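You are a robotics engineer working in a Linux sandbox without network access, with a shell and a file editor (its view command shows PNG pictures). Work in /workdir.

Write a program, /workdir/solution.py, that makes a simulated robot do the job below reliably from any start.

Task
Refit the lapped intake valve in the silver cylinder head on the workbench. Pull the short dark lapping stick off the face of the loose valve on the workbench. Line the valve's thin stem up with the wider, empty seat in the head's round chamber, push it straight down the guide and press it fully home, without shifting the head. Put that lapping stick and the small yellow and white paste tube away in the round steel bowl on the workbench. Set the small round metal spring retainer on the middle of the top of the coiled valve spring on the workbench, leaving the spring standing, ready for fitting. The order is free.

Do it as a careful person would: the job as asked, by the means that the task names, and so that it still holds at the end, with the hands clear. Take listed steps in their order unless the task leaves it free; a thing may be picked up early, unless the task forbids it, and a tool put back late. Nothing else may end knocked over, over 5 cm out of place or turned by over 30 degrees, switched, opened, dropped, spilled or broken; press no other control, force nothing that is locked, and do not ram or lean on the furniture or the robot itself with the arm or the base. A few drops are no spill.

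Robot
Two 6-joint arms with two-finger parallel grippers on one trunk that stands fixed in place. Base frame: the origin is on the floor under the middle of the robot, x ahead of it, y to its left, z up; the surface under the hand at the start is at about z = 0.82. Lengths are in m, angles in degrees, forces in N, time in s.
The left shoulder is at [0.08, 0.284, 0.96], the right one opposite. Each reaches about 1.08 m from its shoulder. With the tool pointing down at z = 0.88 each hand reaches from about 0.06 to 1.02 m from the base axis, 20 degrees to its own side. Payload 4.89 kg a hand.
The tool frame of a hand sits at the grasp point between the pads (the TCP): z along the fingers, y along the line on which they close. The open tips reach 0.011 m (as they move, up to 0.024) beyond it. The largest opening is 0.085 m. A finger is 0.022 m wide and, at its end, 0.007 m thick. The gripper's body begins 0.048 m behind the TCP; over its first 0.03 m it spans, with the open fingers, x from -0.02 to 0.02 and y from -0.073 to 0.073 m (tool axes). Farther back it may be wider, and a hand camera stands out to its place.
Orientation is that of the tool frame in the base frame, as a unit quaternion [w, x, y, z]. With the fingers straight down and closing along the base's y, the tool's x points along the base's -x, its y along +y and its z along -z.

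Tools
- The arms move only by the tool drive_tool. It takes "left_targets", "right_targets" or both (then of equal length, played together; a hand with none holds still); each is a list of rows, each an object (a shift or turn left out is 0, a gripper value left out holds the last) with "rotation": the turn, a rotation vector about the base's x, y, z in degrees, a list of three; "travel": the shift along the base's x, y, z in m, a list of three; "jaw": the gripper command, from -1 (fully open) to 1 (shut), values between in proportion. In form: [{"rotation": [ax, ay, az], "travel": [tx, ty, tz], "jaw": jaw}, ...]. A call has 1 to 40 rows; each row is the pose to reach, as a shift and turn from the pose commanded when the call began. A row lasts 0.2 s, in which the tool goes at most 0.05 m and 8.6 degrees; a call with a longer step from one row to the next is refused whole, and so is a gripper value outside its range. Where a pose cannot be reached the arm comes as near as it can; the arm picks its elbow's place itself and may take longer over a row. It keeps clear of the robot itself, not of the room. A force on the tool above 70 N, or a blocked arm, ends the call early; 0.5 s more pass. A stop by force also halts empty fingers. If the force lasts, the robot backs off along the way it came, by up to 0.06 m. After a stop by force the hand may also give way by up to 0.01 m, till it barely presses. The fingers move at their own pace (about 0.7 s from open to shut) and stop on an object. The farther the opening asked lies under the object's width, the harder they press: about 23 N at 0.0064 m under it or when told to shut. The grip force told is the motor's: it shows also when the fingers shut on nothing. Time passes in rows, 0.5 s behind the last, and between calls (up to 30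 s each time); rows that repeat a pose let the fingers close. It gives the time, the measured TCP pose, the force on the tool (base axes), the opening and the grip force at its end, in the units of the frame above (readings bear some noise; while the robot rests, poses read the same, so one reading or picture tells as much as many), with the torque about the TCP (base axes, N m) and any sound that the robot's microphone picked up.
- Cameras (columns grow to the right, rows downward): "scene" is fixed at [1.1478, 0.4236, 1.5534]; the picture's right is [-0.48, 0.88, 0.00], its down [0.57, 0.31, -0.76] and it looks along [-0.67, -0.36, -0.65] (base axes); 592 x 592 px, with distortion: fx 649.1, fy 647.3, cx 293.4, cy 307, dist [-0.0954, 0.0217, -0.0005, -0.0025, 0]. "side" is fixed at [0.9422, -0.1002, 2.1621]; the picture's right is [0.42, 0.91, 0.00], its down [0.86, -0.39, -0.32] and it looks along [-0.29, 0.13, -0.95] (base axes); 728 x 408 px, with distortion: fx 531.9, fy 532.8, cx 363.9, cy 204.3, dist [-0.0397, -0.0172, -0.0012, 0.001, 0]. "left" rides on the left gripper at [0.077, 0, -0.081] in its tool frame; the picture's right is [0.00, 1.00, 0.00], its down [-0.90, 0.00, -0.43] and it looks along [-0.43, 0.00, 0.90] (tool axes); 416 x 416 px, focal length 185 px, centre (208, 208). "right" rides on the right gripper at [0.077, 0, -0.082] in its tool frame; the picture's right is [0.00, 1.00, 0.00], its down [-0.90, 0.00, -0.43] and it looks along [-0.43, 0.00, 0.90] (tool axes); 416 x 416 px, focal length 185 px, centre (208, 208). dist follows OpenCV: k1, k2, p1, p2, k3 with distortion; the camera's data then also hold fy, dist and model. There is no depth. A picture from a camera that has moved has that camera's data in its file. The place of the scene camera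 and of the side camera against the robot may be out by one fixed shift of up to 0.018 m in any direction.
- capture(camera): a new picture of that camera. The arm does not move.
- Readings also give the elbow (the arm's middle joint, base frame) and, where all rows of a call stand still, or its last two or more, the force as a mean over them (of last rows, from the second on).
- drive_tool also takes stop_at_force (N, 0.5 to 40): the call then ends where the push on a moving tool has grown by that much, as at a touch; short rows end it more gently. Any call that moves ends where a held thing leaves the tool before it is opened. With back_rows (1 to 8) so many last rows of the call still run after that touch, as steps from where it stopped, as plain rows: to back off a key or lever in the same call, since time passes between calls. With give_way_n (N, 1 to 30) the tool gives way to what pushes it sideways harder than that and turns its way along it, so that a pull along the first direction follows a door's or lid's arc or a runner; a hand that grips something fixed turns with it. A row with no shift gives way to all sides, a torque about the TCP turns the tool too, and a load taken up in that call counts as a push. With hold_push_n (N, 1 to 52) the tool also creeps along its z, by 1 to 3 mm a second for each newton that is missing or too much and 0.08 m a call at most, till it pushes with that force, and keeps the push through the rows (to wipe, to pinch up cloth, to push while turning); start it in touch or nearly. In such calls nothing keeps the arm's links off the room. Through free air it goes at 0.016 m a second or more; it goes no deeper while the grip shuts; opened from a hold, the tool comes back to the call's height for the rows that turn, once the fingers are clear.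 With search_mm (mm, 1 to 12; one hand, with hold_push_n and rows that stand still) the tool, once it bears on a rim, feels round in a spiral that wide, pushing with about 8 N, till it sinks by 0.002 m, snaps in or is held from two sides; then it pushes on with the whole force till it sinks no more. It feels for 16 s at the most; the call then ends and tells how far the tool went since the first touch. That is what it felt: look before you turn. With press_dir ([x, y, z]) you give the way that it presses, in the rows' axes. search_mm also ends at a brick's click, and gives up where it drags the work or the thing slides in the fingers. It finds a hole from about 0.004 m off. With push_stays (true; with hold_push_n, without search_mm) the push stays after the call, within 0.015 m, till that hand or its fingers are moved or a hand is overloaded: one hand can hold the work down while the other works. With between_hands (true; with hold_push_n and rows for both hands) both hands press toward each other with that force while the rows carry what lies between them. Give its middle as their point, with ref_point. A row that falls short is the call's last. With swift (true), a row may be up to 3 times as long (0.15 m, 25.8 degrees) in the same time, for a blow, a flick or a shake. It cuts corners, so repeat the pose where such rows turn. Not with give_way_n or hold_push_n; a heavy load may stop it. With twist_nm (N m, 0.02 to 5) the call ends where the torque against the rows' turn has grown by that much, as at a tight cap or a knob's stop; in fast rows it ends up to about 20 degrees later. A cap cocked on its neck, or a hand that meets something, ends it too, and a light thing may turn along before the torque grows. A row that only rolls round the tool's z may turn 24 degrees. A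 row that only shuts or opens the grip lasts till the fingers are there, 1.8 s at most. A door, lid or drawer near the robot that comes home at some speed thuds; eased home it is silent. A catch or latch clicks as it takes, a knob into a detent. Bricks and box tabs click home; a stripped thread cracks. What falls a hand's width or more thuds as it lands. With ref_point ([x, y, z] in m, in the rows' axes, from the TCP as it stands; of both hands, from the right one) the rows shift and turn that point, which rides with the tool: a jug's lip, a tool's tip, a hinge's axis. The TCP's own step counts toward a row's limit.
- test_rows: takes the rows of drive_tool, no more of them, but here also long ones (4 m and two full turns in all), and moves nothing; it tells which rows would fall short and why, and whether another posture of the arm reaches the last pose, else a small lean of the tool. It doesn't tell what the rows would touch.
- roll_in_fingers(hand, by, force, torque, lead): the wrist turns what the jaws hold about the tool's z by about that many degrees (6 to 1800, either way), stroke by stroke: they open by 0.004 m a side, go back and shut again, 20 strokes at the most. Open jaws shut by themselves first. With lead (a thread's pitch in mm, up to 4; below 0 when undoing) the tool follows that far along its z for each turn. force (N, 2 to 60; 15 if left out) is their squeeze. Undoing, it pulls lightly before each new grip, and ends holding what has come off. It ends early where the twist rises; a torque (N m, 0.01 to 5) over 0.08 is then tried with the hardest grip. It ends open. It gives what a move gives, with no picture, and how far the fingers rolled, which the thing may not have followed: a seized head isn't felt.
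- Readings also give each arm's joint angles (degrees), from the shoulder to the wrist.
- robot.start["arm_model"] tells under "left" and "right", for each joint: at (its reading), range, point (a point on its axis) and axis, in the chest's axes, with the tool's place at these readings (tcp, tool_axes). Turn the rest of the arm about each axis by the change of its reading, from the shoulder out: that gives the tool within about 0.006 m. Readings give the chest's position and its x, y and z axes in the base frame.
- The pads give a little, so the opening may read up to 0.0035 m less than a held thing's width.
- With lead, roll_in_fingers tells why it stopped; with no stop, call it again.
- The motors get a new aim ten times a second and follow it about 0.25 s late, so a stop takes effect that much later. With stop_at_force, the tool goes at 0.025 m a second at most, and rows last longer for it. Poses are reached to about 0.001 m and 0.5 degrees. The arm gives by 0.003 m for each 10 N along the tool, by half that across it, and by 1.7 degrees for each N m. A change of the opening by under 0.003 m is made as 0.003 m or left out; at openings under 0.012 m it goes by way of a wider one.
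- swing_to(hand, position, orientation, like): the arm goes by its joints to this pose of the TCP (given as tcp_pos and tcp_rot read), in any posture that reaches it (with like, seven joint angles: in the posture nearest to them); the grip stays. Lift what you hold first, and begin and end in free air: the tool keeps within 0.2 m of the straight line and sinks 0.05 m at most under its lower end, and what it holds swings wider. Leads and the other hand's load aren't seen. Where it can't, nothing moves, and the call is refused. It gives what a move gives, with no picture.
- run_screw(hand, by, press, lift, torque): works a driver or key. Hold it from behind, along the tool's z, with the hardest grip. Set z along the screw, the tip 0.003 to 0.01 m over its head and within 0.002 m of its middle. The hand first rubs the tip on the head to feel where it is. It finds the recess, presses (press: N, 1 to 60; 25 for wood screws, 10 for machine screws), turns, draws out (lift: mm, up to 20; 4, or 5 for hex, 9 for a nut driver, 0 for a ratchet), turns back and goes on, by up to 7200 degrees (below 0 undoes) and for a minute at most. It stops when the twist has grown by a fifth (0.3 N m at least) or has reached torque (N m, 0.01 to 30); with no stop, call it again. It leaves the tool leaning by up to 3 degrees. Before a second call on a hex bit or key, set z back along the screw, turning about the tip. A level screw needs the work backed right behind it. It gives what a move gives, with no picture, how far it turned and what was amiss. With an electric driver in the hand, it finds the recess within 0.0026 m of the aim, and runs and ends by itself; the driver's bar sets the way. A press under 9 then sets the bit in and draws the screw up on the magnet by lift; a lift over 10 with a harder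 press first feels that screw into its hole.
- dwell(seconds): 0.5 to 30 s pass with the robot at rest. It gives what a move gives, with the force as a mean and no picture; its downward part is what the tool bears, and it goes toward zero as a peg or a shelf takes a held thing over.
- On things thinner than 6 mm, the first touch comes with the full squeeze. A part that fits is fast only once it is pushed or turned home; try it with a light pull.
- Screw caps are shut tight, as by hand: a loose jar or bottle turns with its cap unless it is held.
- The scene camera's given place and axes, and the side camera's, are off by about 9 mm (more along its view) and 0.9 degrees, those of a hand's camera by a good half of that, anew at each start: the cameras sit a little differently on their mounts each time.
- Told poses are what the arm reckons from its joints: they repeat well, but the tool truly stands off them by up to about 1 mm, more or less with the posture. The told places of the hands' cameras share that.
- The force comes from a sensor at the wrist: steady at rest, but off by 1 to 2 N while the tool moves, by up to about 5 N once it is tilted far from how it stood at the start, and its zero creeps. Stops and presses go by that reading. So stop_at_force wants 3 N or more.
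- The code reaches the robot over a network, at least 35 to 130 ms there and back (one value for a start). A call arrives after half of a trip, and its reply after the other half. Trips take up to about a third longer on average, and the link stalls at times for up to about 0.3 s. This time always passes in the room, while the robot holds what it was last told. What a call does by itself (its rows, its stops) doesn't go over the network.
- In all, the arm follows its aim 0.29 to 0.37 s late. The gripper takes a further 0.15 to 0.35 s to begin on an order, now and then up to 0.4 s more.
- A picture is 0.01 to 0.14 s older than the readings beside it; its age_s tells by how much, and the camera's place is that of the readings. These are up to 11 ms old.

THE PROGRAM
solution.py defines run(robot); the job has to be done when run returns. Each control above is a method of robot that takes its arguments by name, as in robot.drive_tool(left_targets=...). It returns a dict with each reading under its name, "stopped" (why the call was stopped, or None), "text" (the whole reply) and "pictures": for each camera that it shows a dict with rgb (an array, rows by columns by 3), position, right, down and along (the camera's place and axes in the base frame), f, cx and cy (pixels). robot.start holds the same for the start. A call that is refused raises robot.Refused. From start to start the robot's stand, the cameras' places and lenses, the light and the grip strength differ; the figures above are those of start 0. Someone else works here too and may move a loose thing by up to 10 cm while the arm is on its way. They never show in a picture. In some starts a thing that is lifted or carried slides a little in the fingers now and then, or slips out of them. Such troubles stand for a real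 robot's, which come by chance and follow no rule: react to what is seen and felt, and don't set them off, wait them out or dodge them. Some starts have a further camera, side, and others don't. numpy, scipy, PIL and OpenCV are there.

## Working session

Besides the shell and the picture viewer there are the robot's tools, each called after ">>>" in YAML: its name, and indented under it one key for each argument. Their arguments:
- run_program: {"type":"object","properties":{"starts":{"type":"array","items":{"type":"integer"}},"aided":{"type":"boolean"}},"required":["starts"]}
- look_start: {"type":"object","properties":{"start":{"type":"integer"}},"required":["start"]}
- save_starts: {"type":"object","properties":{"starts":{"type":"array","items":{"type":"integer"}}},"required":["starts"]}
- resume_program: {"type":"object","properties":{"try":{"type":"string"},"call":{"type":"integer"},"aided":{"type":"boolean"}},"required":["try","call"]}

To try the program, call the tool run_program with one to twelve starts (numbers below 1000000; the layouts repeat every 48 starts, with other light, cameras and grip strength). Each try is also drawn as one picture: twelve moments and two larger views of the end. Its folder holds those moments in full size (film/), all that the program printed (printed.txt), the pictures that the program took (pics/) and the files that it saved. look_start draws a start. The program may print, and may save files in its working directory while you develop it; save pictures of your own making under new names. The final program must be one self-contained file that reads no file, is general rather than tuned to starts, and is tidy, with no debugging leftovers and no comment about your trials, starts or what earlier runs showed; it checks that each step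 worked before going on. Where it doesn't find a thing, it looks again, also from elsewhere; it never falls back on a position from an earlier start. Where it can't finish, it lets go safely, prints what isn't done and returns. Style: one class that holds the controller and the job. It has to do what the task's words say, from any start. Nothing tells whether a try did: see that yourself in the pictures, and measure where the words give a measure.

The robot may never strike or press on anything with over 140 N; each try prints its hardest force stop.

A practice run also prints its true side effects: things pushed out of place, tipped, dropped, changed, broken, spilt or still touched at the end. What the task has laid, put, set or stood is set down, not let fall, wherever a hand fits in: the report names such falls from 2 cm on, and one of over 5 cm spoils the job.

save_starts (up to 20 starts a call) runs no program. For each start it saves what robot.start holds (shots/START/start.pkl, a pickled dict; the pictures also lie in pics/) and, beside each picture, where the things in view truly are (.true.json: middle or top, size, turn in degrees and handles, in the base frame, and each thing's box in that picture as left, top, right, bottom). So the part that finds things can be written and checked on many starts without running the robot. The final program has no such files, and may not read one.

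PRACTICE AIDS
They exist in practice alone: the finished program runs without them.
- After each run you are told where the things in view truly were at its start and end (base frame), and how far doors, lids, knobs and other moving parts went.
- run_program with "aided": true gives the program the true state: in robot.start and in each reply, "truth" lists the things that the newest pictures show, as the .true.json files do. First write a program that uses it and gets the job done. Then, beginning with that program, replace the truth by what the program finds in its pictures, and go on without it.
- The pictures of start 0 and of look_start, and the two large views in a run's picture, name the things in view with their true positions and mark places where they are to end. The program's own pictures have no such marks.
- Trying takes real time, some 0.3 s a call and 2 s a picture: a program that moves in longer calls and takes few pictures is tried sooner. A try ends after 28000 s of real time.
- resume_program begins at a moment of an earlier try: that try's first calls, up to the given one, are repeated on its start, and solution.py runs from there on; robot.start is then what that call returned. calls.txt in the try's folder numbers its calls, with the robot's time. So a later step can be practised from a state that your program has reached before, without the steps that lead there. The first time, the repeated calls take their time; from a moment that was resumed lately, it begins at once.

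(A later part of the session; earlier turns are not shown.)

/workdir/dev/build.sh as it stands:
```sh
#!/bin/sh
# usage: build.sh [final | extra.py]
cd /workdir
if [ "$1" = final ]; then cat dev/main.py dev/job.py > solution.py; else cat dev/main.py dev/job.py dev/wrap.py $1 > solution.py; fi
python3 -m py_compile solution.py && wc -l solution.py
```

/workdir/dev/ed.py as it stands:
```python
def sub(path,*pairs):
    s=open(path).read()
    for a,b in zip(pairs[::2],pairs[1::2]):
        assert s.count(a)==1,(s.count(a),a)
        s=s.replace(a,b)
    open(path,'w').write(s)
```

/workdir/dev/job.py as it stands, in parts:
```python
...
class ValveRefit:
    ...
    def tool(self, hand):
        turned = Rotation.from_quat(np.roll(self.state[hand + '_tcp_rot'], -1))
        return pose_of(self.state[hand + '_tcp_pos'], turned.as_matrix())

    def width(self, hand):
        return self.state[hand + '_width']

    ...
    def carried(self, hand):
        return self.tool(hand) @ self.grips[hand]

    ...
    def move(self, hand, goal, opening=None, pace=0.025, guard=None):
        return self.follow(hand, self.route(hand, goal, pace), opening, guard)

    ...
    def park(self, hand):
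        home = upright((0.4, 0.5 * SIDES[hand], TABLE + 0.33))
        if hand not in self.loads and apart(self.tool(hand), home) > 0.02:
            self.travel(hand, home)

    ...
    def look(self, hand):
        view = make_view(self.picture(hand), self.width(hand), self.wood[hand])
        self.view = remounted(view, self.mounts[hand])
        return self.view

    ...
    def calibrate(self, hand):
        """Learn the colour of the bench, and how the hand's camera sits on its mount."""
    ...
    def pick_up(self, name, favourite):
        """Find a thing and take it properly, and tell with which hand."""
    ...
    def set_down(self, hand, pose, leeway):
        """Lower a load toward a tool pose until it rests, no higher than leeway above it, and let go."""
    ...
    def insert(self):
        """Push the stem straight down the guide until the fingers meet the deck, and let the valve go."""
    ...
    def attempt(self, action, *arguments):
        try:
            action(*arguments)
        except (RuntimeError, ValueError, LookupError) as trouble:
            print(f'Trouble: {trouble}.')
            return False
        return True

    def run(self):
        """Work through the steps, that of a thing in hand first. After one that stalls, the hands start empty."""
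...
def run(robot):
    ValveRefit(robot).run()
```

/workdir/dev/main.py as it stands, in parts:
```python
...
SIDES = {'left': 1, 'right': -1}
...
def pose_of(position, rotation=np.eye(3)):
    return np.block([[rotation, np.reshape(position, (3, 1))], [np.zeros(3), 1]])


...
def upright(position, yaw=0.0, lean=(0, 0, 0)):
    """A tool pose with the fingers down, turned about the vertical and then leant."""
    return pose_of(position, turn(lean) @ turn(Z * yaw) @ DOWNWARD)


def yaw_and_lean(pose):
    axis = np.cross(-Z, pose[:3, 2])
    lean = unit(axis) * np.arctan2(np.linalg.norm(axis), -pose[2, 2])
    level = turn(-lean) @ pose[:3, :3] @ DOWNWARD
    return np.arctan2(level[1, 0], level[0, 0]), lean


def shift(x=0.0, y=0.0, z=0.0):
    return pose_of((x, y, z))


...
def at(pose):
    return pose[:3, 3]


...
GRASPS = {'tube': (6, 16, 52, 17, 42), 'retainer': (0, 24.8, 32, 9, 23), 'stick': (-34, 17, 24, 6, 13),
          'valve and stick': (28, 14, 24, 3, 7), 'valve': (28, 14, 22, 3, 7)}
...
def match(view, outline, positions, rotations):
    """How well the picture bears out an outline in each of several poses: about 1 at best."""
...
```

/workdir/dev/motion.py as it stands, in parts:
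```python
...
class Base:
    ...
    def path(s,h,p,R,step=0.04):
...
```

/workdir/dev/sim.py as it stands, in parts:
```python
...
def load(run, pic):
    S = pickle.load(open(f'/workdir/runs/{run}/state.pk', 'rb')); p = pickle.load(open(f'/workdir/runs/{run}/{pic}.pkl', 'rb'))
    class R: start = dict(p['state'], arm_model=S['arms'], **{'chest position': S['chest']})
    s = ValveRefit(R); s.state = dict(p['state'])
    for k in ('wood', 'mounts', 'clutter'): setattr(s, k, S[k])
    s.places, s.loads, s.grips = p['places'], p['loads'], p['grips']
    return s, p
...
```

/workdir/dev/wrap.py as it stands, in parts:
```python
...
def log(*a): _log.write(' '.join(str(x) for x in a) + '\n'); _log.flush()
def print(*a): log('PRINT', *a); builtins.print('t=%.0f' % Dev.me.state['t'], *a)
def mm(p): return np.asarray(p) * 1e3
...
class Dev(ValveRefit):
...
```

```bash
cd /workdir; cat > dev/t43.py <<'E'
import glob,re,collections,numpy as np
tot=collections.Counter(); sl=collections.Counter()
for f in sorted(glob.glob('runs/0*/log.txt')):
    L=open(f).read().split('\n'); run=f.split('/')[1]
    if int(run[:3])<9: continue
    ev=[]; cur=None
    for i,l in enumerate(L):
        m=re.match(r'take (\w+) (.*)',l)
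        if m: cur=m.group(2).strip(); tot[cur]+=1; ev.append(cur[0]); t0=i
        m=re.search(r'Trouble: the (.*) slipped out of the (\w+)',l)
        if m:
            sl[m.group(1)]+=1; ev.append('!'+m.group(1)[0]+'!')
            if m.group(1)=='tube' and cur=='tube' and not any(x.startswith('fetch_out') for x in L[t0:i]):
                nxt=[x for x in L[i:i+6] if ' R [' in x][:1]; mv=[x for x in L[i:i+40] if 'MOVED valve paste' in x][:1]
                print(run, re.findall(r'row \d+',L[i-1]), re.sub(r'\s+',' ',nxt[0]).split(' lean')[0] if nxt else '', re.sub(r'\s+',' ',mv[0])[24:] if mv else '')
print(tot,sl)
E
python3 dev/t43.py; cat shots/0/pics/000_right.true.json | python3 -c "
import json,sys
d=json.load(sys.stdin)
for t in (d if isinstance(d,list) else d.get('things',d)):
    if 'tube' in str(t): print(t)"
```

```text
012_start8 ['row 5']  #88 t=189 R [ 522.8 -270.1 958.2] yaw -1 [0.53, -0.27, 0.829] -> [0.833, 0.003, 0.906] -8.0 88
013_start17 ['row 21']  #89 t=204 R [ 810.8 -141.8 958.6] yaw 21 [0.529, -0.27, 0.829] -> [0.83, -0.137, 0.829] -2.0 87
013_start18 ['row 5']  #88 t=202 R [ 523.5 -219.5 953.6] yaw -1 [0.529, -0.22, 0.829] -> [0.54, -0.218, 0.829] 20.0 87
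013_start18 ['row 22']  #101 t=228 R [816.8 -64.7 959. ] yaw 27 [0.54, -0.218, 0.829] -> [0.83, -0.032, 0.829] -18.0 87
017_start39 ['row 22']  #89 t=216 R [ 809.8 -113.8 958.9] yaw 22 [0.529, -0.27, 0.829] -> [0.838, -0.105, 0.829] 46.0 87
017_start42 ['row 5']  #88 t=206 R [ 524.5 -269.7 958.9] yaw -1 [0.529, -0.27, 0.829] -> [0.578, -0.282, 0.829] 10.0 87
017_start42 ['row 10']  #111 t=247 R [ 699. -284.4 958.4] yaw 9 [0.526, -0.312, 0.829] -> [0.751, -0.28, 0.829] -34.0 87
019_start1 ['row 5']  #88 t=202 R [ 523.9 -320.3 958.5] yaw -0 [0.529, -0.32, 0.829] -> [0.531, -0.294, 0.829] -38.0 87
019_start4 ['row 10']  #89 t=213 R [ 699.3 -302.4 958.5] yaw 9 [0.529, -0.32, 0.829] -> [0.666, -0.303, 0.835] 172.0 103
020_start11 ['row 2']  #155 t=349 R [ 516.3 -301.1 958.2] yaw 2 [0.482, -0.3, 0.829] -> [0.527, -0.242, 0.829] -48.0 87
020_start11 ['row 5']  #181 t=392 R [ 463.1 -239.8 948.5] yaw -57 [0.466, -0.243, 0.829] -> [0.471, -0.25, 0.829] -51.0 87
020_start9 ['row 9']  #105 t=252 R [ 698.6 -216.8 960.4] yaw 17 [0.529, -0.22, 0.829] -> [0.655, -0.149, 0.829] 15.0 87
021_start17 ['row 11']  #106 t=237 R [ 711.7 -247.1 958.5] yaw 10 [0.529, -0.27, 0.829] -> [0.621, -0.237, 0.823] -2.0 72
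021_start18 ['row 3']  #217 t=454 R [817.3 64.8 964.2] yaw 32 [0.825, 0.068, 0.901] -> [0.824, 0.07, 0.827] -140.0 72
021_start19 ['row 6']  #223 t=471 R [ 771.5 -251.3 959. ] yaw -44 [0.755, -0.329, 0.829] -> [0.767, -0.321, 0.829] -13.0 87
021_start19 ['row 10']  #239 t=500 R [ 789.2 -195.9 957.8] yaw -2 [0.767, -0.321, 0.829] -> [0.8, -0.226, 0.829] 4.0 87
021_start19 ['row 17']  #258 t=536 R [824.2 -32.9 906.2] yaw 26 
021_start22 ['row 2']  #211 t=478 R [ 725.4 -303.7 958.6] yaw -18 [0.721, -0.333, 0.829] -> [0.783, -0.311, 0.829] -74.0 87
021_start26 ['row 5']  #100 t=231 R [ 523.3 -268.8 958. ] yaw -1 [0.53, -0.269, 0.829] -> [0.745, -0.244, 0.829] -34.0 87
021_start26 ['row 3']  #133 t=288 R [ 740.8 -239.6 928.5] yaw -45 [0.745, -0.244, 0.829] -> [0.741, -0.247, 0.829] -34.0 87
021_start26 ['row 3']  #148 t=317 R [ 736.3 -243.8 924.3] yaw -44 [0.741, -0.247, 0.829] -> [0.736, -0.254, 0.829] -51.0 87
021_start8 ['row 5']  #106 t=240 R [ 523.2 -269.3 951.1] yaw -1 [0.529, -0.27, 0.829] -> [0.535, -0.266, 0.829] 6.0 87
021_start8 ['row 5']  #128 t=277 R [ 514.4 -263.2 958.8] yaw -5 [0.535, -0.266, 0.829] -> [0.55, -0.277, 0.829] -17.0 87
021_start9 ['row 5']  #104 t=240 R [ 523.1 -219.6 956.6] yaw -0 [0.529, -0.22, 0.829] -> [0.552, -0.199, 0.829] -9.0 87
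021_start9 ['row 1']  #182 t=392 R [ 798.5 -304.8 962. ] yaw 0 [0.804, -0.307, 0.829] -> [0.801, -0.313, 0.829] -13.0 87
Counter({'tube': 130, 'retainer': 51, 'valve and stick': 46, 'stick': 30, 'valve': 14}) Counter({'tube': 29, 'valve': 7, 'valve and stick': 3, 'stick': 2, 'retainer': 1})
{'name': 'valve paste tube', 'centre': [0.529, -0.22, 0.829], 'size': [0.019, 0.039, 0.062], 'yaw': 10.0, 'tilt': 87, 'foot_top_z': [0.818, 0.84], 'box': [174, 143, 192, 168]}
{'name': 'tube cap', 'centre': [0.499, -0.22, 0.83], 'size': [0.015, 0.014, 0.009], 'yaw': 10.0, 'tilt': 87, 'foot_top_z': [0.822, 0.838], 'box': [177, 137, 184, 143]}
```

```bash
cd /workdir; cat > dev/exp_grip.py <<'E'

# ---- practice only: compare two grips on the tube
KINDS = {'body': (6, 16, 52, 17, 42), 'cap': (36, 15, 30, 10, 19)}
def exp(s):
    for hand in SIDES: s.park(hand)
    s.calibrate('right')
    s.attempt(s.find, 'head', 'right')
    gy = s.places['head'][1, 3]
    s.places['tube'] = pose_of((0.529, gy - 0.16, 0.83))
    out = []
    for n in range(12):
        kind = ('cap', 'body')[(n + int(s.robot.start['right_tcp_pos'][0] * 1e4)) % 2]; GRASPS['tube'] = KINDS[kind]
        try:
            s.pick_up('tube', 'right'); w0 = s.width('right')
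        except RuntimeError as e:
            out.append(kind + ':nopick'); log('PRINT', e); s.attempt(s.clear_hands); continue
        try:
            y = yaw_and_lean(s.tool('right'))[0]; c = s.carried('right'); z0 = s.tool('right')[2, 3]
            s.move('right', shift(z=0.073) @ s.tool('right'), pace=0.015)
            s.move('right', upright((0.40, gy + 0.05, z0 + 0.073), y), pace=0.015)
            s.move('right', upright((0.42, gy - 0.16, z0 + 0.073), y), pace=0.015)
            s.look('right'); T = s.T['valve paste tube']; c = s.carried('right')
            d = mm(np.array(T['centre']) - at(c))
            s.set_down('right', upright((0.42, gy - 0.16, z0), y), 0.04)
            out.append('%s:ok(w%.0f dz%.0f tilt%d)' % (kind, w0 * 1e3, d[2], T['tilt']))
        except RuntimeError as e:
            out.append(kind + ':SLIP'); log('PRINT', e); s.attempt(s.clear_hands)
    builtins.print(' '.join(out))
Dev.run = exp
E
dev/build.sh dev/exp_grip.py
```

```text
1394 solution.py
```

>>> run_program:
  starts: [8,9,17,18,19,22,26,42]
  aided: true

```text
start 8: the program ran to its end; ended at 33 s after 18 calls; force stops 0; side effects: none; picture: runs/022_start8/film.png
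truly, at the start (base frame, m): intake valve middle [0.585, 0.05, 0.835], turned -136.0 degrees; intake valve guide top [0.624, -0.108, 0.834], turned 15.0 degrees; lapping stick middle [0.648, 0.026, 0.829], turned -136.0 degrees; steel wash bowl middle [0.83, 0.01, 0.85], turned -90.0 degrees; valve paste tube middle [0.529, -0.27, 0.829], turned 10.0 degrees; spring retainer middle [0.43, 0.19, 0.823], turned -90.0 degrees; valve spring middle [0.55, 0.23, 0.838], turned -90.0 degrees; exhaust valve middle [0.63, -0.133, 0.867], turned 15.0 degrees; cylinder head middle [0.615, -0.119, 0.865], turned 15.0 degrees; tube cap middle [0.499, -0.27, 0.83], turned 10.0 degrees; wire brush middle [0.658, -0.359, 0.828], turned -110.0 degrees; cotton rag middle [0.578, 0.426, 0.821], its own corners [[0.47, 0.532, 0.822], [0.471, 0.317, 0.822], [0.689, 0.318, 0.821], [0.685, 0.538, 0.822]], 98% lying open; steel valve tray middle [0.75, 0.21, 0.842], turned -84.0 degrees
truly, at the end (base frame, m): intake valve middle [0.585, 0.05, 0.835], turned -136.0 degrees; intake valve guide top [0.624, -0.108, 0.834], turned 15.0 degrees; lapping stick middle [0.648, 0.026, 0.829], turned -136.0 degrees; steel wash bowl middle [0.83, 0.01, 0.85], turned -90.0 degrees; valve paste tube middle [0.529, -0.27, 0.829], turned 10.0 degrees; spring retainer middle [0.43, 0.19, 0.823], turned -90.0 degrees; valve spring middle [0.55, 0.23, 0.838], turned -90.0 degrees; steel valve tray middle [0.75, 0.21, 0.842], turned -84.0 degrees; exhaust valve middle [0.63, -0.133, 0.867], turned 15.0 degrees; cylinder head middle [0.615, -0.119, 0.865], turned 15.0 degrees; bottle cap middle [0.35, -0.75, 1.019], turned -90.0 degrees; labelled petrol bottle middle [0.35, -0.75, 0.921], turned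 -90.0 degrees; paint brush middle [0.55, -0.63, 0.827], turned -70.0 degrees; cotton rag middle [0.578, 0.426, 0.821], its own corners [[0.47, 0.532, 0.822], [0.471, 0.317, 0.822], [0.689, 0.318, 0.821], [0.685, 0.538, 0.822]], 98% lying open; tube cap middle [0.499, -0.27, 0.83], turned 10.0 degrees; wire brush middle [0.658, -0.359, 0.828], turned -110.0 degrees
t=33 Trouble: 'left'.
t=33 Traceback (most recent call last):
  File "solution.py", line 1363, in run
    try: Dev(robot).run()
         ~~~~~~~~~~~~~~^^
  File "solution.py", line 1373, in exp
    gy = s.places['head'][1, 3]
         ~~~~~~~~^^^^^^^^
KeyError: 'head'

start 9: the program ran to its end; ended at 34 s after 18 calls; force stops 0; side effects: none; picture: runs/022_start9/film.png
truly, at the start (base frame, m): intake valve middle [0.585, 0.1, 0.835], turned -136.0 degrees; intake valve guide top [0.624, -0.058, 0.834], turned 15.0 degrees; lapping stick middle [0.648, 0.076, 0.829], turned -136.0 degrees; steel wash bowl middle [0.83, 0.06, 0.85], turned -90.0 degrees; valve paste tube middle [0.529, -0.22, 0.829], turned 10.0 degrees; spring retainer middle [0.43, 0.24, 0.823], turned -90.0 degrees; valve spring middle [0.55, 0.28, 0.838], turned -90.0 degrees; cotton rag middle [0.578, 0.476, 0.821], its own corners [[0.47, 0.583, 0.822], [0.471, 0.367, 0.822], [0.689, 0.368, 0.821], [0.685, 0.588, 0.822]], 98% lying open; steel valve tray middle [0.75, 0.26, 0.842], turned -84.0 degrees; exhaust valve middle [0.63, -0.083, 0.867], turned 15.0 degrees; cylinder head middle [0.615, -0.069, 0.865], turned 15.0 degrees; tube cap middle [0.499, -0.22, 0.83], turned 10.0 degrees; torch middle [0.88, 0.47, 0.842], turned -75.0 degrees
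truly, at the end (base frame, m): intake valve middle [0.585, 0.1, 0.835], turned -136.0 degrees; intake valve guide top [0.624, -0.058, 0.834], turned 15.0 degrees; lapping stick middle [0.648, 0.076, 0.829], turned -136.0 degrees; steel wash bowl middle [0.83, 0.06, 0.85], turned -90.0 degrees; valve paste tube middle [0.529, -0.22, 0.829], turned 10.0 degrees; spring retainer middle [0.43, 0.24, 0.823], turned -90.0 degrees; valve spring middle [0.55, 0.28, 0.838], turned -90.0 degrees; exhaust valve middle [0.63, -0.083, 0.867], turned 15.0 degrees; cylinder head middle [0.615, -0.069, 0.865], turned 15.0 degrees; bottle cap middle [0.35, -0.7, 1.019], turned -90.0 degrees; steel valve tray middle [0.75, 0.26, 0.842], turned -84.0 degrees; labelled petrol bottle middle [0.35, -0.7, 0.921], turned -90.0 degrees; tube cap middle [0.499, -0.22, 0.83], turned 10.0 degrees; paint brush middle [0.55, -0.58, 0.827], turned -70.0 degrees; cotton rag middle [0.578, 0.476, 0.821], its own corners [[0.47, 0.583, 0.822], [0.471, 0.367, 0.822], [0.689, 0.368, 0.821], [0.685, 0.588, 0.822]], 98% lying open; wire brush middle [0.658, -0.309, 0.828], turned -110.0 degrees
truly, parts that move: left workbench drawer slides from 0 (shut) to 320 (open) mm: 0 at the start, 0 to 0 on the way, 0 at the end
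t=34 Trouble: 'left'.
t=34 Traceback (most recent call last):
  File "solution.py", line 1363, in run
    try: Dev(robot).run()
         ~~~~~~~~~~~~~~^^
  File "solution.py", line 1373, in exp
    gy = s.places['head'][1, 3]
         ~~~~~~~~^^^^^^^^
KeyError: 'head'

start 17: the program ran to its end; ended at 33 s after 18 calls; force stops 0; side effects: none; picture: runs/022_start17/film.png
truly, at the start (base frame, m): intake valve middle [0.585, 0.05, 0.835], turned -136.0 degrees; intake valve guide top [0.624, -0.108, 0.834], turned 15.0 degrees; lapping stick middle [0.648, 0.026, 0.829], turned -136.0 degrees; steel wash bowl middle [0.83, 0.01, 0.85], turned -90.0 degrees; valve paste tube middle [0.529, -0.27, 0.829], turned 10.0 degrees; spring retainer middle [0.43, 0.19, 0.823], turned -90.0 degrees; valve spring middle [0.55, 0.23, 0.838], turned -90.0 degrees; exhaust valve middle [0.63, -0.133, 0.867], turned 15.0 degrees; cylinder head middle [0.615, -0.119, 0.865], turned 15.0 degrees; wire brush middle [0.658, -0.359, 0.828], turned -110.0 degrees; steel valve tray middle [0.75, 0.21, 0.842], turned -84.0 degrees; cotton rag middle [0.578, 0.426, 0.821], its own corners [[0.47, 0.532, 0.822], [0.471, 0.317, 0.822], [0.689, 0.318, 0.821], [0.685, 0.538, 0.822]], 98% lying open; tube cap middle [0.499, -0.27, 0.83], turned 10.0 degrees; oil can middle [0.87, -0.4, 0.913], turned 70.0 degrees; torch middle [0.88, 0.42, 0.842], turned -75.0 degrees
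truly, at the end (base frame, m): intake valve middle [0.585, 0.05, 0.835], turned -136.0 degrees; lapping stick middle [0.648, 0.026, 0.829], turned -136.0 degrees; steel wash bowl middle [0.83, 0.01, 0.85], turned -90.0 degrees; valve paste tube middle [0.529, -0.27, 0.829], turned 10.0 degrees; spring retainer middle [0.43, 0.19, 0.823], turned -90.0 degrees; valve spring middle [0.55, 0.23, 0.838], turned -90.0 degrees; steel valve tray middle [0.75, 0.21, 0.842], turned -84.0 degrees; exhaust valve middle [0.63, -0.133, 0.867], turned 15.0 degrees; cylinder head middle [0.615, -0.119, 0.865], turned 15.0 degrees; bottle cap middle [0.35, -0.75, 1.019], turned -90.0 degrees; labelled petrol bottle middle [0.35, -0.75, 0.921], turned -90.0 degrees; paint brush middle [0.55, -0.63, 0.827], turned -70.0 degrees; cotton rag middle [0.578, 0.426, 0.821], its own corners [[0.47, 0.532, 0.822], [0.471, 0.317, 0.822], [0.689, 0.318, 0.821], [0.685, 0.538, 0.822]], 98% lying open; tube cap middle [0.499, -0.27, 0.83], turned 10.0 degrees; spray can middle [0.3, -0.83, 1.411], turned 175.0 degrees; wire brush middle [0.658, -0.359, 0.828], turned -110.0 degrees
t=33 Trouble: 'left'.
t=33 Traceback (most recent call last):
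  File "solution.py", line 1363, in run
    try: Dev(robot).run()
         ~~~~~~~~~~~~~~^^
  File "solution.py", line 1373, in exp
    gy = s.places['head'][1, 3]
         ~~~~~~~~^^^^^^^^
KeyError: 'head'

start 18: the program ran to its end; ended at 33 s after 18 calls; force stops 0; side effects: none; picture: runs/022_start18/film.png
truly, at the start (base frame, m): intake valve middle [0.585, 0.1, 0.835], turned -136.0 degrees; intake valve guide top [0.624, -0.058, 0.834], turned 15.0 degrees; lapping stick middle [0.648, 0.076, 0.829], turned -136.0 degrees; steel wash bowl middle [0.83, 0.06, 0.85], turned -90.0 degrees; valve paste tube middle [0.529, -0.22, 0.829], turned 10.0 degrees; spring retainer middle [0.43, 0.24, 0.823], turned -90.0 degrees; valve spring middle [0.55, 0.28, 0.838], turned -90.0 degrees; cotton rag middle [0.578, 0.476, 0.821], its own corners [[0.47, 0.583, 0.822], [0.471, 0.367, 0.822], [0.689, 0.368, 0.821], [0.685, 0.588, 0.822]], 98% lying open; steel valve tray middle [0.75, 0.26, 0.842], turned -84.0 degrees; exhaust valve middle [0.63, -0.083, 0.867], turned 15.0 degrees; cylinder head middle [0.615, -0.069, 0.865], turned 15.0 degrees; tube cap middle [0.499, -0.22, 0.83], turned 10.0 degrees; torch middle [0.88, 0.47, 0.842], turned -75.0 degrees
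truly, at the end (base frame, m): intake valve middle [0.585, 0.1, 0.835], turned -136.0 degrees; intake valve guide top [0.624, -0.058, 0.834], turned 15.0 degrees; lapping stick middle [0.648, 0.076, 0.829], turned -136.0 degrees; steel wash bowl middle [0.83, 0.06, 0.85], turned -90.0 degrees; valve paste tube middle [0.529, -0.22, 0.829], turned 10.0 degrees; spring retainer middle [0.43, 0.24, 0.823], turned -90.0 degrees; valve spring middle [0.55, 0.28, 0.838], turned -90.0 degrees; exhaust valve middle [0.63, -0.083, 0.867], turned 15.0 degrees; cylinder head middle [0.615, -0.069, 0.865], turned 15.0 degrees; bottle cap middle [0.35, -0.7, 1.019], turned -90.0 degrees; steel valve tray middle [0.75, 0.26, 0.842], turned -84.0 degrees; labelled petrol bottle middle [0.35, -0.7, 0.921], turned -90.0 degrees; tube cap middle [0.499, -0.22, 0.83], turned 10.0 degrees; paint brush middle [0.55, -0.58, 0.827], turned -70.0 degrees; cotton rag middle [0.578, 0.476, 0.821], its own corners [[0.47, 0.583, 0.822], [0.471, 0.367, 0.822], [0.689, 0.368, 0.821], [0.685, 0.588, 0.822]], 98% lying open; wire brush middle [0.658, -0.309, 0.828], turned -110.0 degrees
t=33 Trouble: 'left'.
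t=33 Traceback (most recent call last):
  File "solution.py", line 1363, in run
    try: Dev(robot).run()
         ~~~~~~~~~~~~~~^^
  File "solution.py", line 1373, in exp
    gy = s.places['head'][1, 3]
         ~~~~~~~~^^^^^^^^
KeyError: 'head'

start 19: the program ran to its end; ended at 32 s after 18 calls; force stops 0; side effects: none; picture: runs/022_start19/film.png
truly, at the start (base frame, m): intake valve middle [0.585, 0.0, 0.835], turned -136.0 degrees; intake valve guide top [0.624, -0.158, 0.834], turned 15.0 degrees; lapping stick middle [0.648, -0.024, 0.829], turned -136.0 degrees; steel wash bowl middle [0.83, -0.04, 0.85], turned -90.0 degrees; valve paste tube middle [0.529, -0.32, 0.829], turned 10.0 degrees; spring retainer middle [0.43, 0.14, 0.823], turned -90.0 degrees; valve spring middle [0.55, 0.18, 0.838], turned -90.0 degrees; exhaust valve middle [0.63, -0.183, 0.867], turned 15.0 degrees; cylinder head middle [0.615, -0.169, 0.865], turned 15.0 degrees; cotton rag middle [0.578, 0.376, 0.821], its own corners [[0.47, 0.482, 0.822], [0.471, 0.267, 0.822], [0.689, 0.268, 0.821], [0.685, 0.488, 0.822]], 98% lying open; tube cap middle [0.499, -0.32, 0.83], turned 10.0 degrees; wire brush middle [0.658, -0.409, 0.828], turned -110.0 degrees; steel valve tray middle [0.75, 0.16, 0.842], turned -84.0 degrees; oil can middle [0.87, -0.45, 0.913], turned 70.0 degrees
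truly, at the end (base frame, m): intake valve middle [0.585, 0.0, 0.835], turned -136.0 degrees; intake valve guide top [0.624, -0.158, 0.834], turned 15.0 degrees; lapping stick middle [0.648, -0.024, 0.829], turned -136.0 degrees; steel wash bowl middle [0.83, -0.04, 0.85], turned -90.0 degrees; valve paste tube middle [0.529, -0.32, 0.829], turned 10.0 degrees; spring retainer middle [0.43, 0.14, 0.823], turned -90.0 degrees; valve spring middle [0.55, 0.18, 0.838], turned -90.0 degrees; steel valve tray middle [0.75, 0.16, 0.842], turned -84.0 degrees; cylinder head middle [0.615, -0.169, 0.865], turned 15.0 degrees; exhaust valve middle [0.63, -0.183, 0.867], turned 15.0 degrees; cotton rag middle [0.578, 0.376, 0.821], its own corners [[0.47, 0.482, 0.822], [0.471, 0.267, 0.822], [0.689, 0.268, 0.821], [0.685, 0.488, 0.822]], 98% lying open; tube cap middle [0.499, -0.32, 0.83], turned 10.0 degrees; labelled petrol bottle middle [0.35, -0.8, 0.921], turned -90.0 degrees; paint brush middle [0.55, -0.68, 0.827], turned -70.0 degrees; torch middle [0.88, 0.37, 0.842], turned -75.0 degrees; wire brush middle [0.658, -0.409, 0.828], turned -110.0 degrees
truly, parts that move: right workbench drawer slides from 0 (shut) to 320 (open) mm: 0 at the start, 0 to 0 on the way, 0 at the end; left workbench drawer slides from 0 (shut) to 320 (open) mm: 0 at the start, 0 to 0 on the way, 0 at the end
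t=32 Trouble: 'left'.
t=32 Traceback (most recent call last):
  File "solution.py", line 1363, in run
    try: Dev(robot).run()
         ~~~~~~~~~~~~~~^^
  File "solution.py", line 1373, in exp
    gy = s.places['head'][1, 3]
         ~~~~~~~~^^^^^^^^
KeyError: 'head'

start 22: the program ran to its end; ended at 35 s after 18 calls; force stops 0; side effects: none; picture: runs/022_start22/film.png
truly, at the start (base frame, m): intake valve middle [0.585, 0.0, 0.835], turned -136.0 degrees; intake valve guide top [0.624, -0.158, 0.834], turned 15.0 degrees; lapping stick middle [0.648, -0.024, 0.829], turned -136.0 degrees; steel wash bowl middle [0.83, -0.04, 0.85], turned -90.0 degrees; valve paste tube middle [0.529, -0.32, 0.829], turned 10.0 degrees; spring retainer middle [0.43, 0.14, 0.823], turned -90.0 degrees; valve spring middle [0.55, 0.18, 0.838], turned -90.0 degrees; exhaust valve middle [0.63, -0.183, 0.867], turned 15.0 degrees; cylinder head middle [0.615, -0.169, 0.865], turned 15.0 degrees; tube cap middle [0.499, -0.32, 0.83], turned 10.0 degrees; wire brush middle [0.658, -0.409, 0.828], turned -110.0 degrees; steel valve tray middle [0.75, 0.16, 0.842], turned -84.0 degrees; cotton rag middle [0.578, 0.376, 0.821], its own corners [[0.47, 0.482, 0.822], [0.471, 0.267, 0.822], [0.689, 0.268, 0.821], [0.685, 0.488, 0.822]], 98% lying open
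truly, at the end (base frame, m): intake valve middle [0.585, 0.0, 0.835], turned -136.0 degrees; intake valve guide top [0.624, -0.158, 0.834], turned 15.0 degrees; lapping stick middle [0.648, -0.024, 0.829], turned -136.0 degrees; steel wash bowl middle [0.83, -0.04, 0.85], turned -90.0 degrees; valve paste tube middle [0.529, -0.32, 0.829], turned 10.0 degrees; spring retainer middle [0.43, 0.14, 0.823], turned -90.0 degrees; valve spring middle [0.55, 0.18, 0.838], turned -90.0 degrees; steel valve tray middle [0.75, 0.16, 0.842], turned -84.0 degrees; cylinder head middle [0.615, -0.169, 0.865], turned 15.0 degrees; exhaust valve middle [0.63, -0.183, 0.867], turned 15.0 degrees; cotton rag middle [0.578, 0.376, 0.821], its own corners [[0.47, 0.482, 0.822], [0.471, 0.267, 0.822], [0.689, 0.268, 0.821], [0.685, 0.488, 0.822]], 98% lying open; tube cap middle [0.499, -0.32, 0.83], turned 10.0 degrees; labelled petrol bottle middle [0.35, -0.8, 0.921], turned -90.0 degrees; paint brush middle [0.55, -0.68, 0.827], turned -70.0 degrees; torch middle [0.88, 0.37, 0.842], turned -75.0 degrees; wire brush middle [0.658, -0.409, 0.828], turned -110.0 degrees
t=34 Trouble: 'left'.
t=34 Traceback (most recent call last):
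  File "solution.py", line 1363, in run
    try: Dev(robot).run()
         ~~~~~~~~~~~~~~^^
  File "solution.py", line 1373, in exp
    gy = s.places['head'][1, 3]
         ~~~~~~~~^^^^^^^^
KeyError: 'head'

start 26: the program ran to its end; ended at 33 s after 18 calls; force stops 0; side effects: none; picture: runs/022_start26/film.png
truly, at the start (base frame, m): intake valve middle [0.585, 0.05, 0.835], turned -136.0 degrees; intake valve guide top [0.624, -0.108, 0.834], turned 15.0 degrees; lapping stick middle [0.648, 0.026, 0.829], turned -136.0 degrees; steel wash bowl middle [0.83, 0.01, 0.85], turned -90.0 degrees; valve paste tube middle [0.529, -0.27, 0.829], turned 10.0 degrees; spring retainer middle [0.43, 0.19, 0.823], turned -90.0 degrees; valve spring middle [0.55, 0.23, 0.838], turned -90.0 degrees; exhaust valve middle [0.63, -0.133, 0.867], turned 15.0 degrees; cylinder head middle [0.615, -0.119, 0.865], turned 15.0 degrees; tube cap middle [0.499, -0.27, 0.83], turned 10.0 degrees; cotton rag middle [0.578, 0.426, 0.821], its own corners [[0.47, 0.532, 0.822], [0.471, 0.317, 0.822], [0.689, 0.318, 0.821], [0.685, 0.538, 0.822]], 98% lying open; wire brush middle [0.658, -0.359, 0.828], turned -110.0 degrees; steel valve tray middle [0.75, 0.21, 0.842], turned -84.0 degrees
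truly, at the end (base frame, m): intake valve middle [0.585, 0.05, 0.835], turned -136.0 degrees; intake valve guide top [0.624, -0.108, 0.834], turned 15.0 degrees; lapping stick middle [0.648, 0.026, 0.829], turned -136.0 degrees; steel wash bowl middle [0.83, 0.01, 0.85], turned -90.0 degrees; valve paste tube middle [0.529, -0.27, 0.829], turned 10.0 degrees; spring retainer middle [0.43, 0.19, 0.823], turned -90.0 degrees; valve spring middle [0.55, 0.23, 0.838], turned -90.0 degrees; steel valve tray middle [0.75, 0.21, 0.842], turned -84.0 degrees; exhaust valve middle [0.63, -0.133, 0.867], turned 15.0 degrees; cylinder head middle [0.615, -0.119, 0.865], turned 15.0 degrees; bottle cap middle [0.35, -0.75, 1.019], turned -90.0 degrees; labelled petrol bottle middle [0.35, -0.75, 0.921], turned -90.0 degrees; paint brush middle [0.55, -0.63, 0.827], turned -70.0 degrees; cotton rag middle [0.578, 0.426, 0.821], its own corners [[0.47, 0.532, 0.822], [0.471, 0.317, 0.822], [0.689, 0.318, 0.821], [0.685, 0.538, 0.822]], 98% lying open; tube cap middle [0.499, -0.27, 0.83], turned 10.0 degrees; wire brush middle [0.658, -0.359, 0.828], turned -110.0 degrees
t=32 Trouble: 'left'.
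t=32 Traceback (most recent call last):
  File "solution.py", line 1363, in run
    try: Dev(robot).run()
         ~~~~~~~~~~~~~~^^
  File "solution.py", line 1373, in exp
    gy = s.places['head'][1, 3]
         ~~~~~~~~^^^^^^^^
KeyError: 'head'

start 42: the program ran to its end; ended at 32 s after 18 calls; force stops 0; side effects: none; picture: runs/022_start42/film.png
truly, at the start (base frame, m): intake valve middle [0.585, 0.05, 0.835], turned -136.0 degrees; intake valve guide top [0.624, -0.108, 0.834], turned 15.0 degrees; lapping stick middle [0.648, 0.026, 0.829], turned -136.0 degrees; steel wash bowl middle [0.83, 0.01, 0.85], turned -90.0 degrees; valve paste tube middle [0.529, -0.27, 0.829], turned 10.0 degrees; spring retainer middle [0.43, 0.19, 0.823], turned -90.0 degrees; valve spring middle [0.55, 0.23, 0.838], turned -90.0 degrees; exhaust valve middle [0.63, -0.133, 0.867], turned 15.0 degrees; cylinder head middle [0.615, -0.119, 0.865], turned 15.0 degrees; tube cap middle [0.499, -0.27, 0.83], turned 10.0 degrees; cotton rag middle [0.578, 0.426, 0.821], its own corners [[0.47, 0.533, 0.822], [0.471, 0.317, 0.822], [0.689, 0.318, 0.821], [0.685, 0.538, 0.822]], 98% lying open; steel valve tray middle [0.75, 0.21, 0.842], turned -84.0 degrees; wire brush middle [0.658, -0.359, 0.828], turned -110.0 degrees
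truly, at the end (base frame, m): intake valve middle [0.585, 0.05, 0.835], turned -136.0 degrees; intake valve guide top [0.624, -0.108, 0.834], turned 15.0 degrees; lapping stick middle [0.648, 0.026, 0.829], turned -136.0 degrees; steel wash bowl middle [0.83, 0.01, 0.85], turned -90.0 degrees; valve paste tube middle [0.529, -0.27, 0.829], turned 10.0 degrees; spring retainer middle [0.43, 0.19, 0.823], turned -90.0 degrees; valve spring middle [0.55, 0.23, 0.838], turned -90.0 degrees; steel valve tray middle [0.75, 0.21, 0.842], turned -84.0 degrees; exhaust valve middle [0.63, -0.133, 0.867], turned 15.0 degrees; cylinder head middle [0.615, -0.119, 0.865], turned 15.0 degrees; bottle cap middle [0.35, -0.75, 1.019], turned -90.0 degrees; labelled petrol bottle middle [0.35, -0.75, 0.921], turned -90.0 degrees; paint brush middle [0.55, -0.63, 0.827], turned -70.0 degrees; cotton rag middle [0.578, 0.426, 0.821], its own corners [[0.47, 0.533, 0.822], [0.471, 0.317, 0.822], [0.689, 0.318, 0.821], [0.685, 0.538, 0.822]], 98% lying open; tube cap middle [0.499, -0.27, 0.83], turned 10.0 degrees; wire brush middle [0.658, -0.359, 0.828], turned -110.0 degrees
t=32 Trouble: 'left'.
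t=32 Traceback (most recent call last):
  File "solution.py", line 1363, in run
    try: Dev(robot).run()
         ~~~~~~~~~~~~~~^^
  File "solution.py", line 1373, in exp
    gy = s.places['head'][1, 3]
         ~~~~~~~~^^^^^^^^
KeyError: 'head'
```

```bash
cd /workdir; python3 - <<'E'
import sys; sys.path.insert(0,'dev')
from ed import sub
sub('dev/exp_grip.py', '''    for hand in SIDES: s.park(hand)
    s.calibrate('right')
    s.attempt(s.find, 'head', 'right')
''','''    for hand in SIDES: s.calibrate(hand); s.park(hand)
    s.places['head'] = pose_of((0.62, -0.1, 0.91))
    s.attempt(s.find, 'head', 'right')
''')
E
dev/build.sh dev/exp_grip.py
```

```text
1394 solution.py
```

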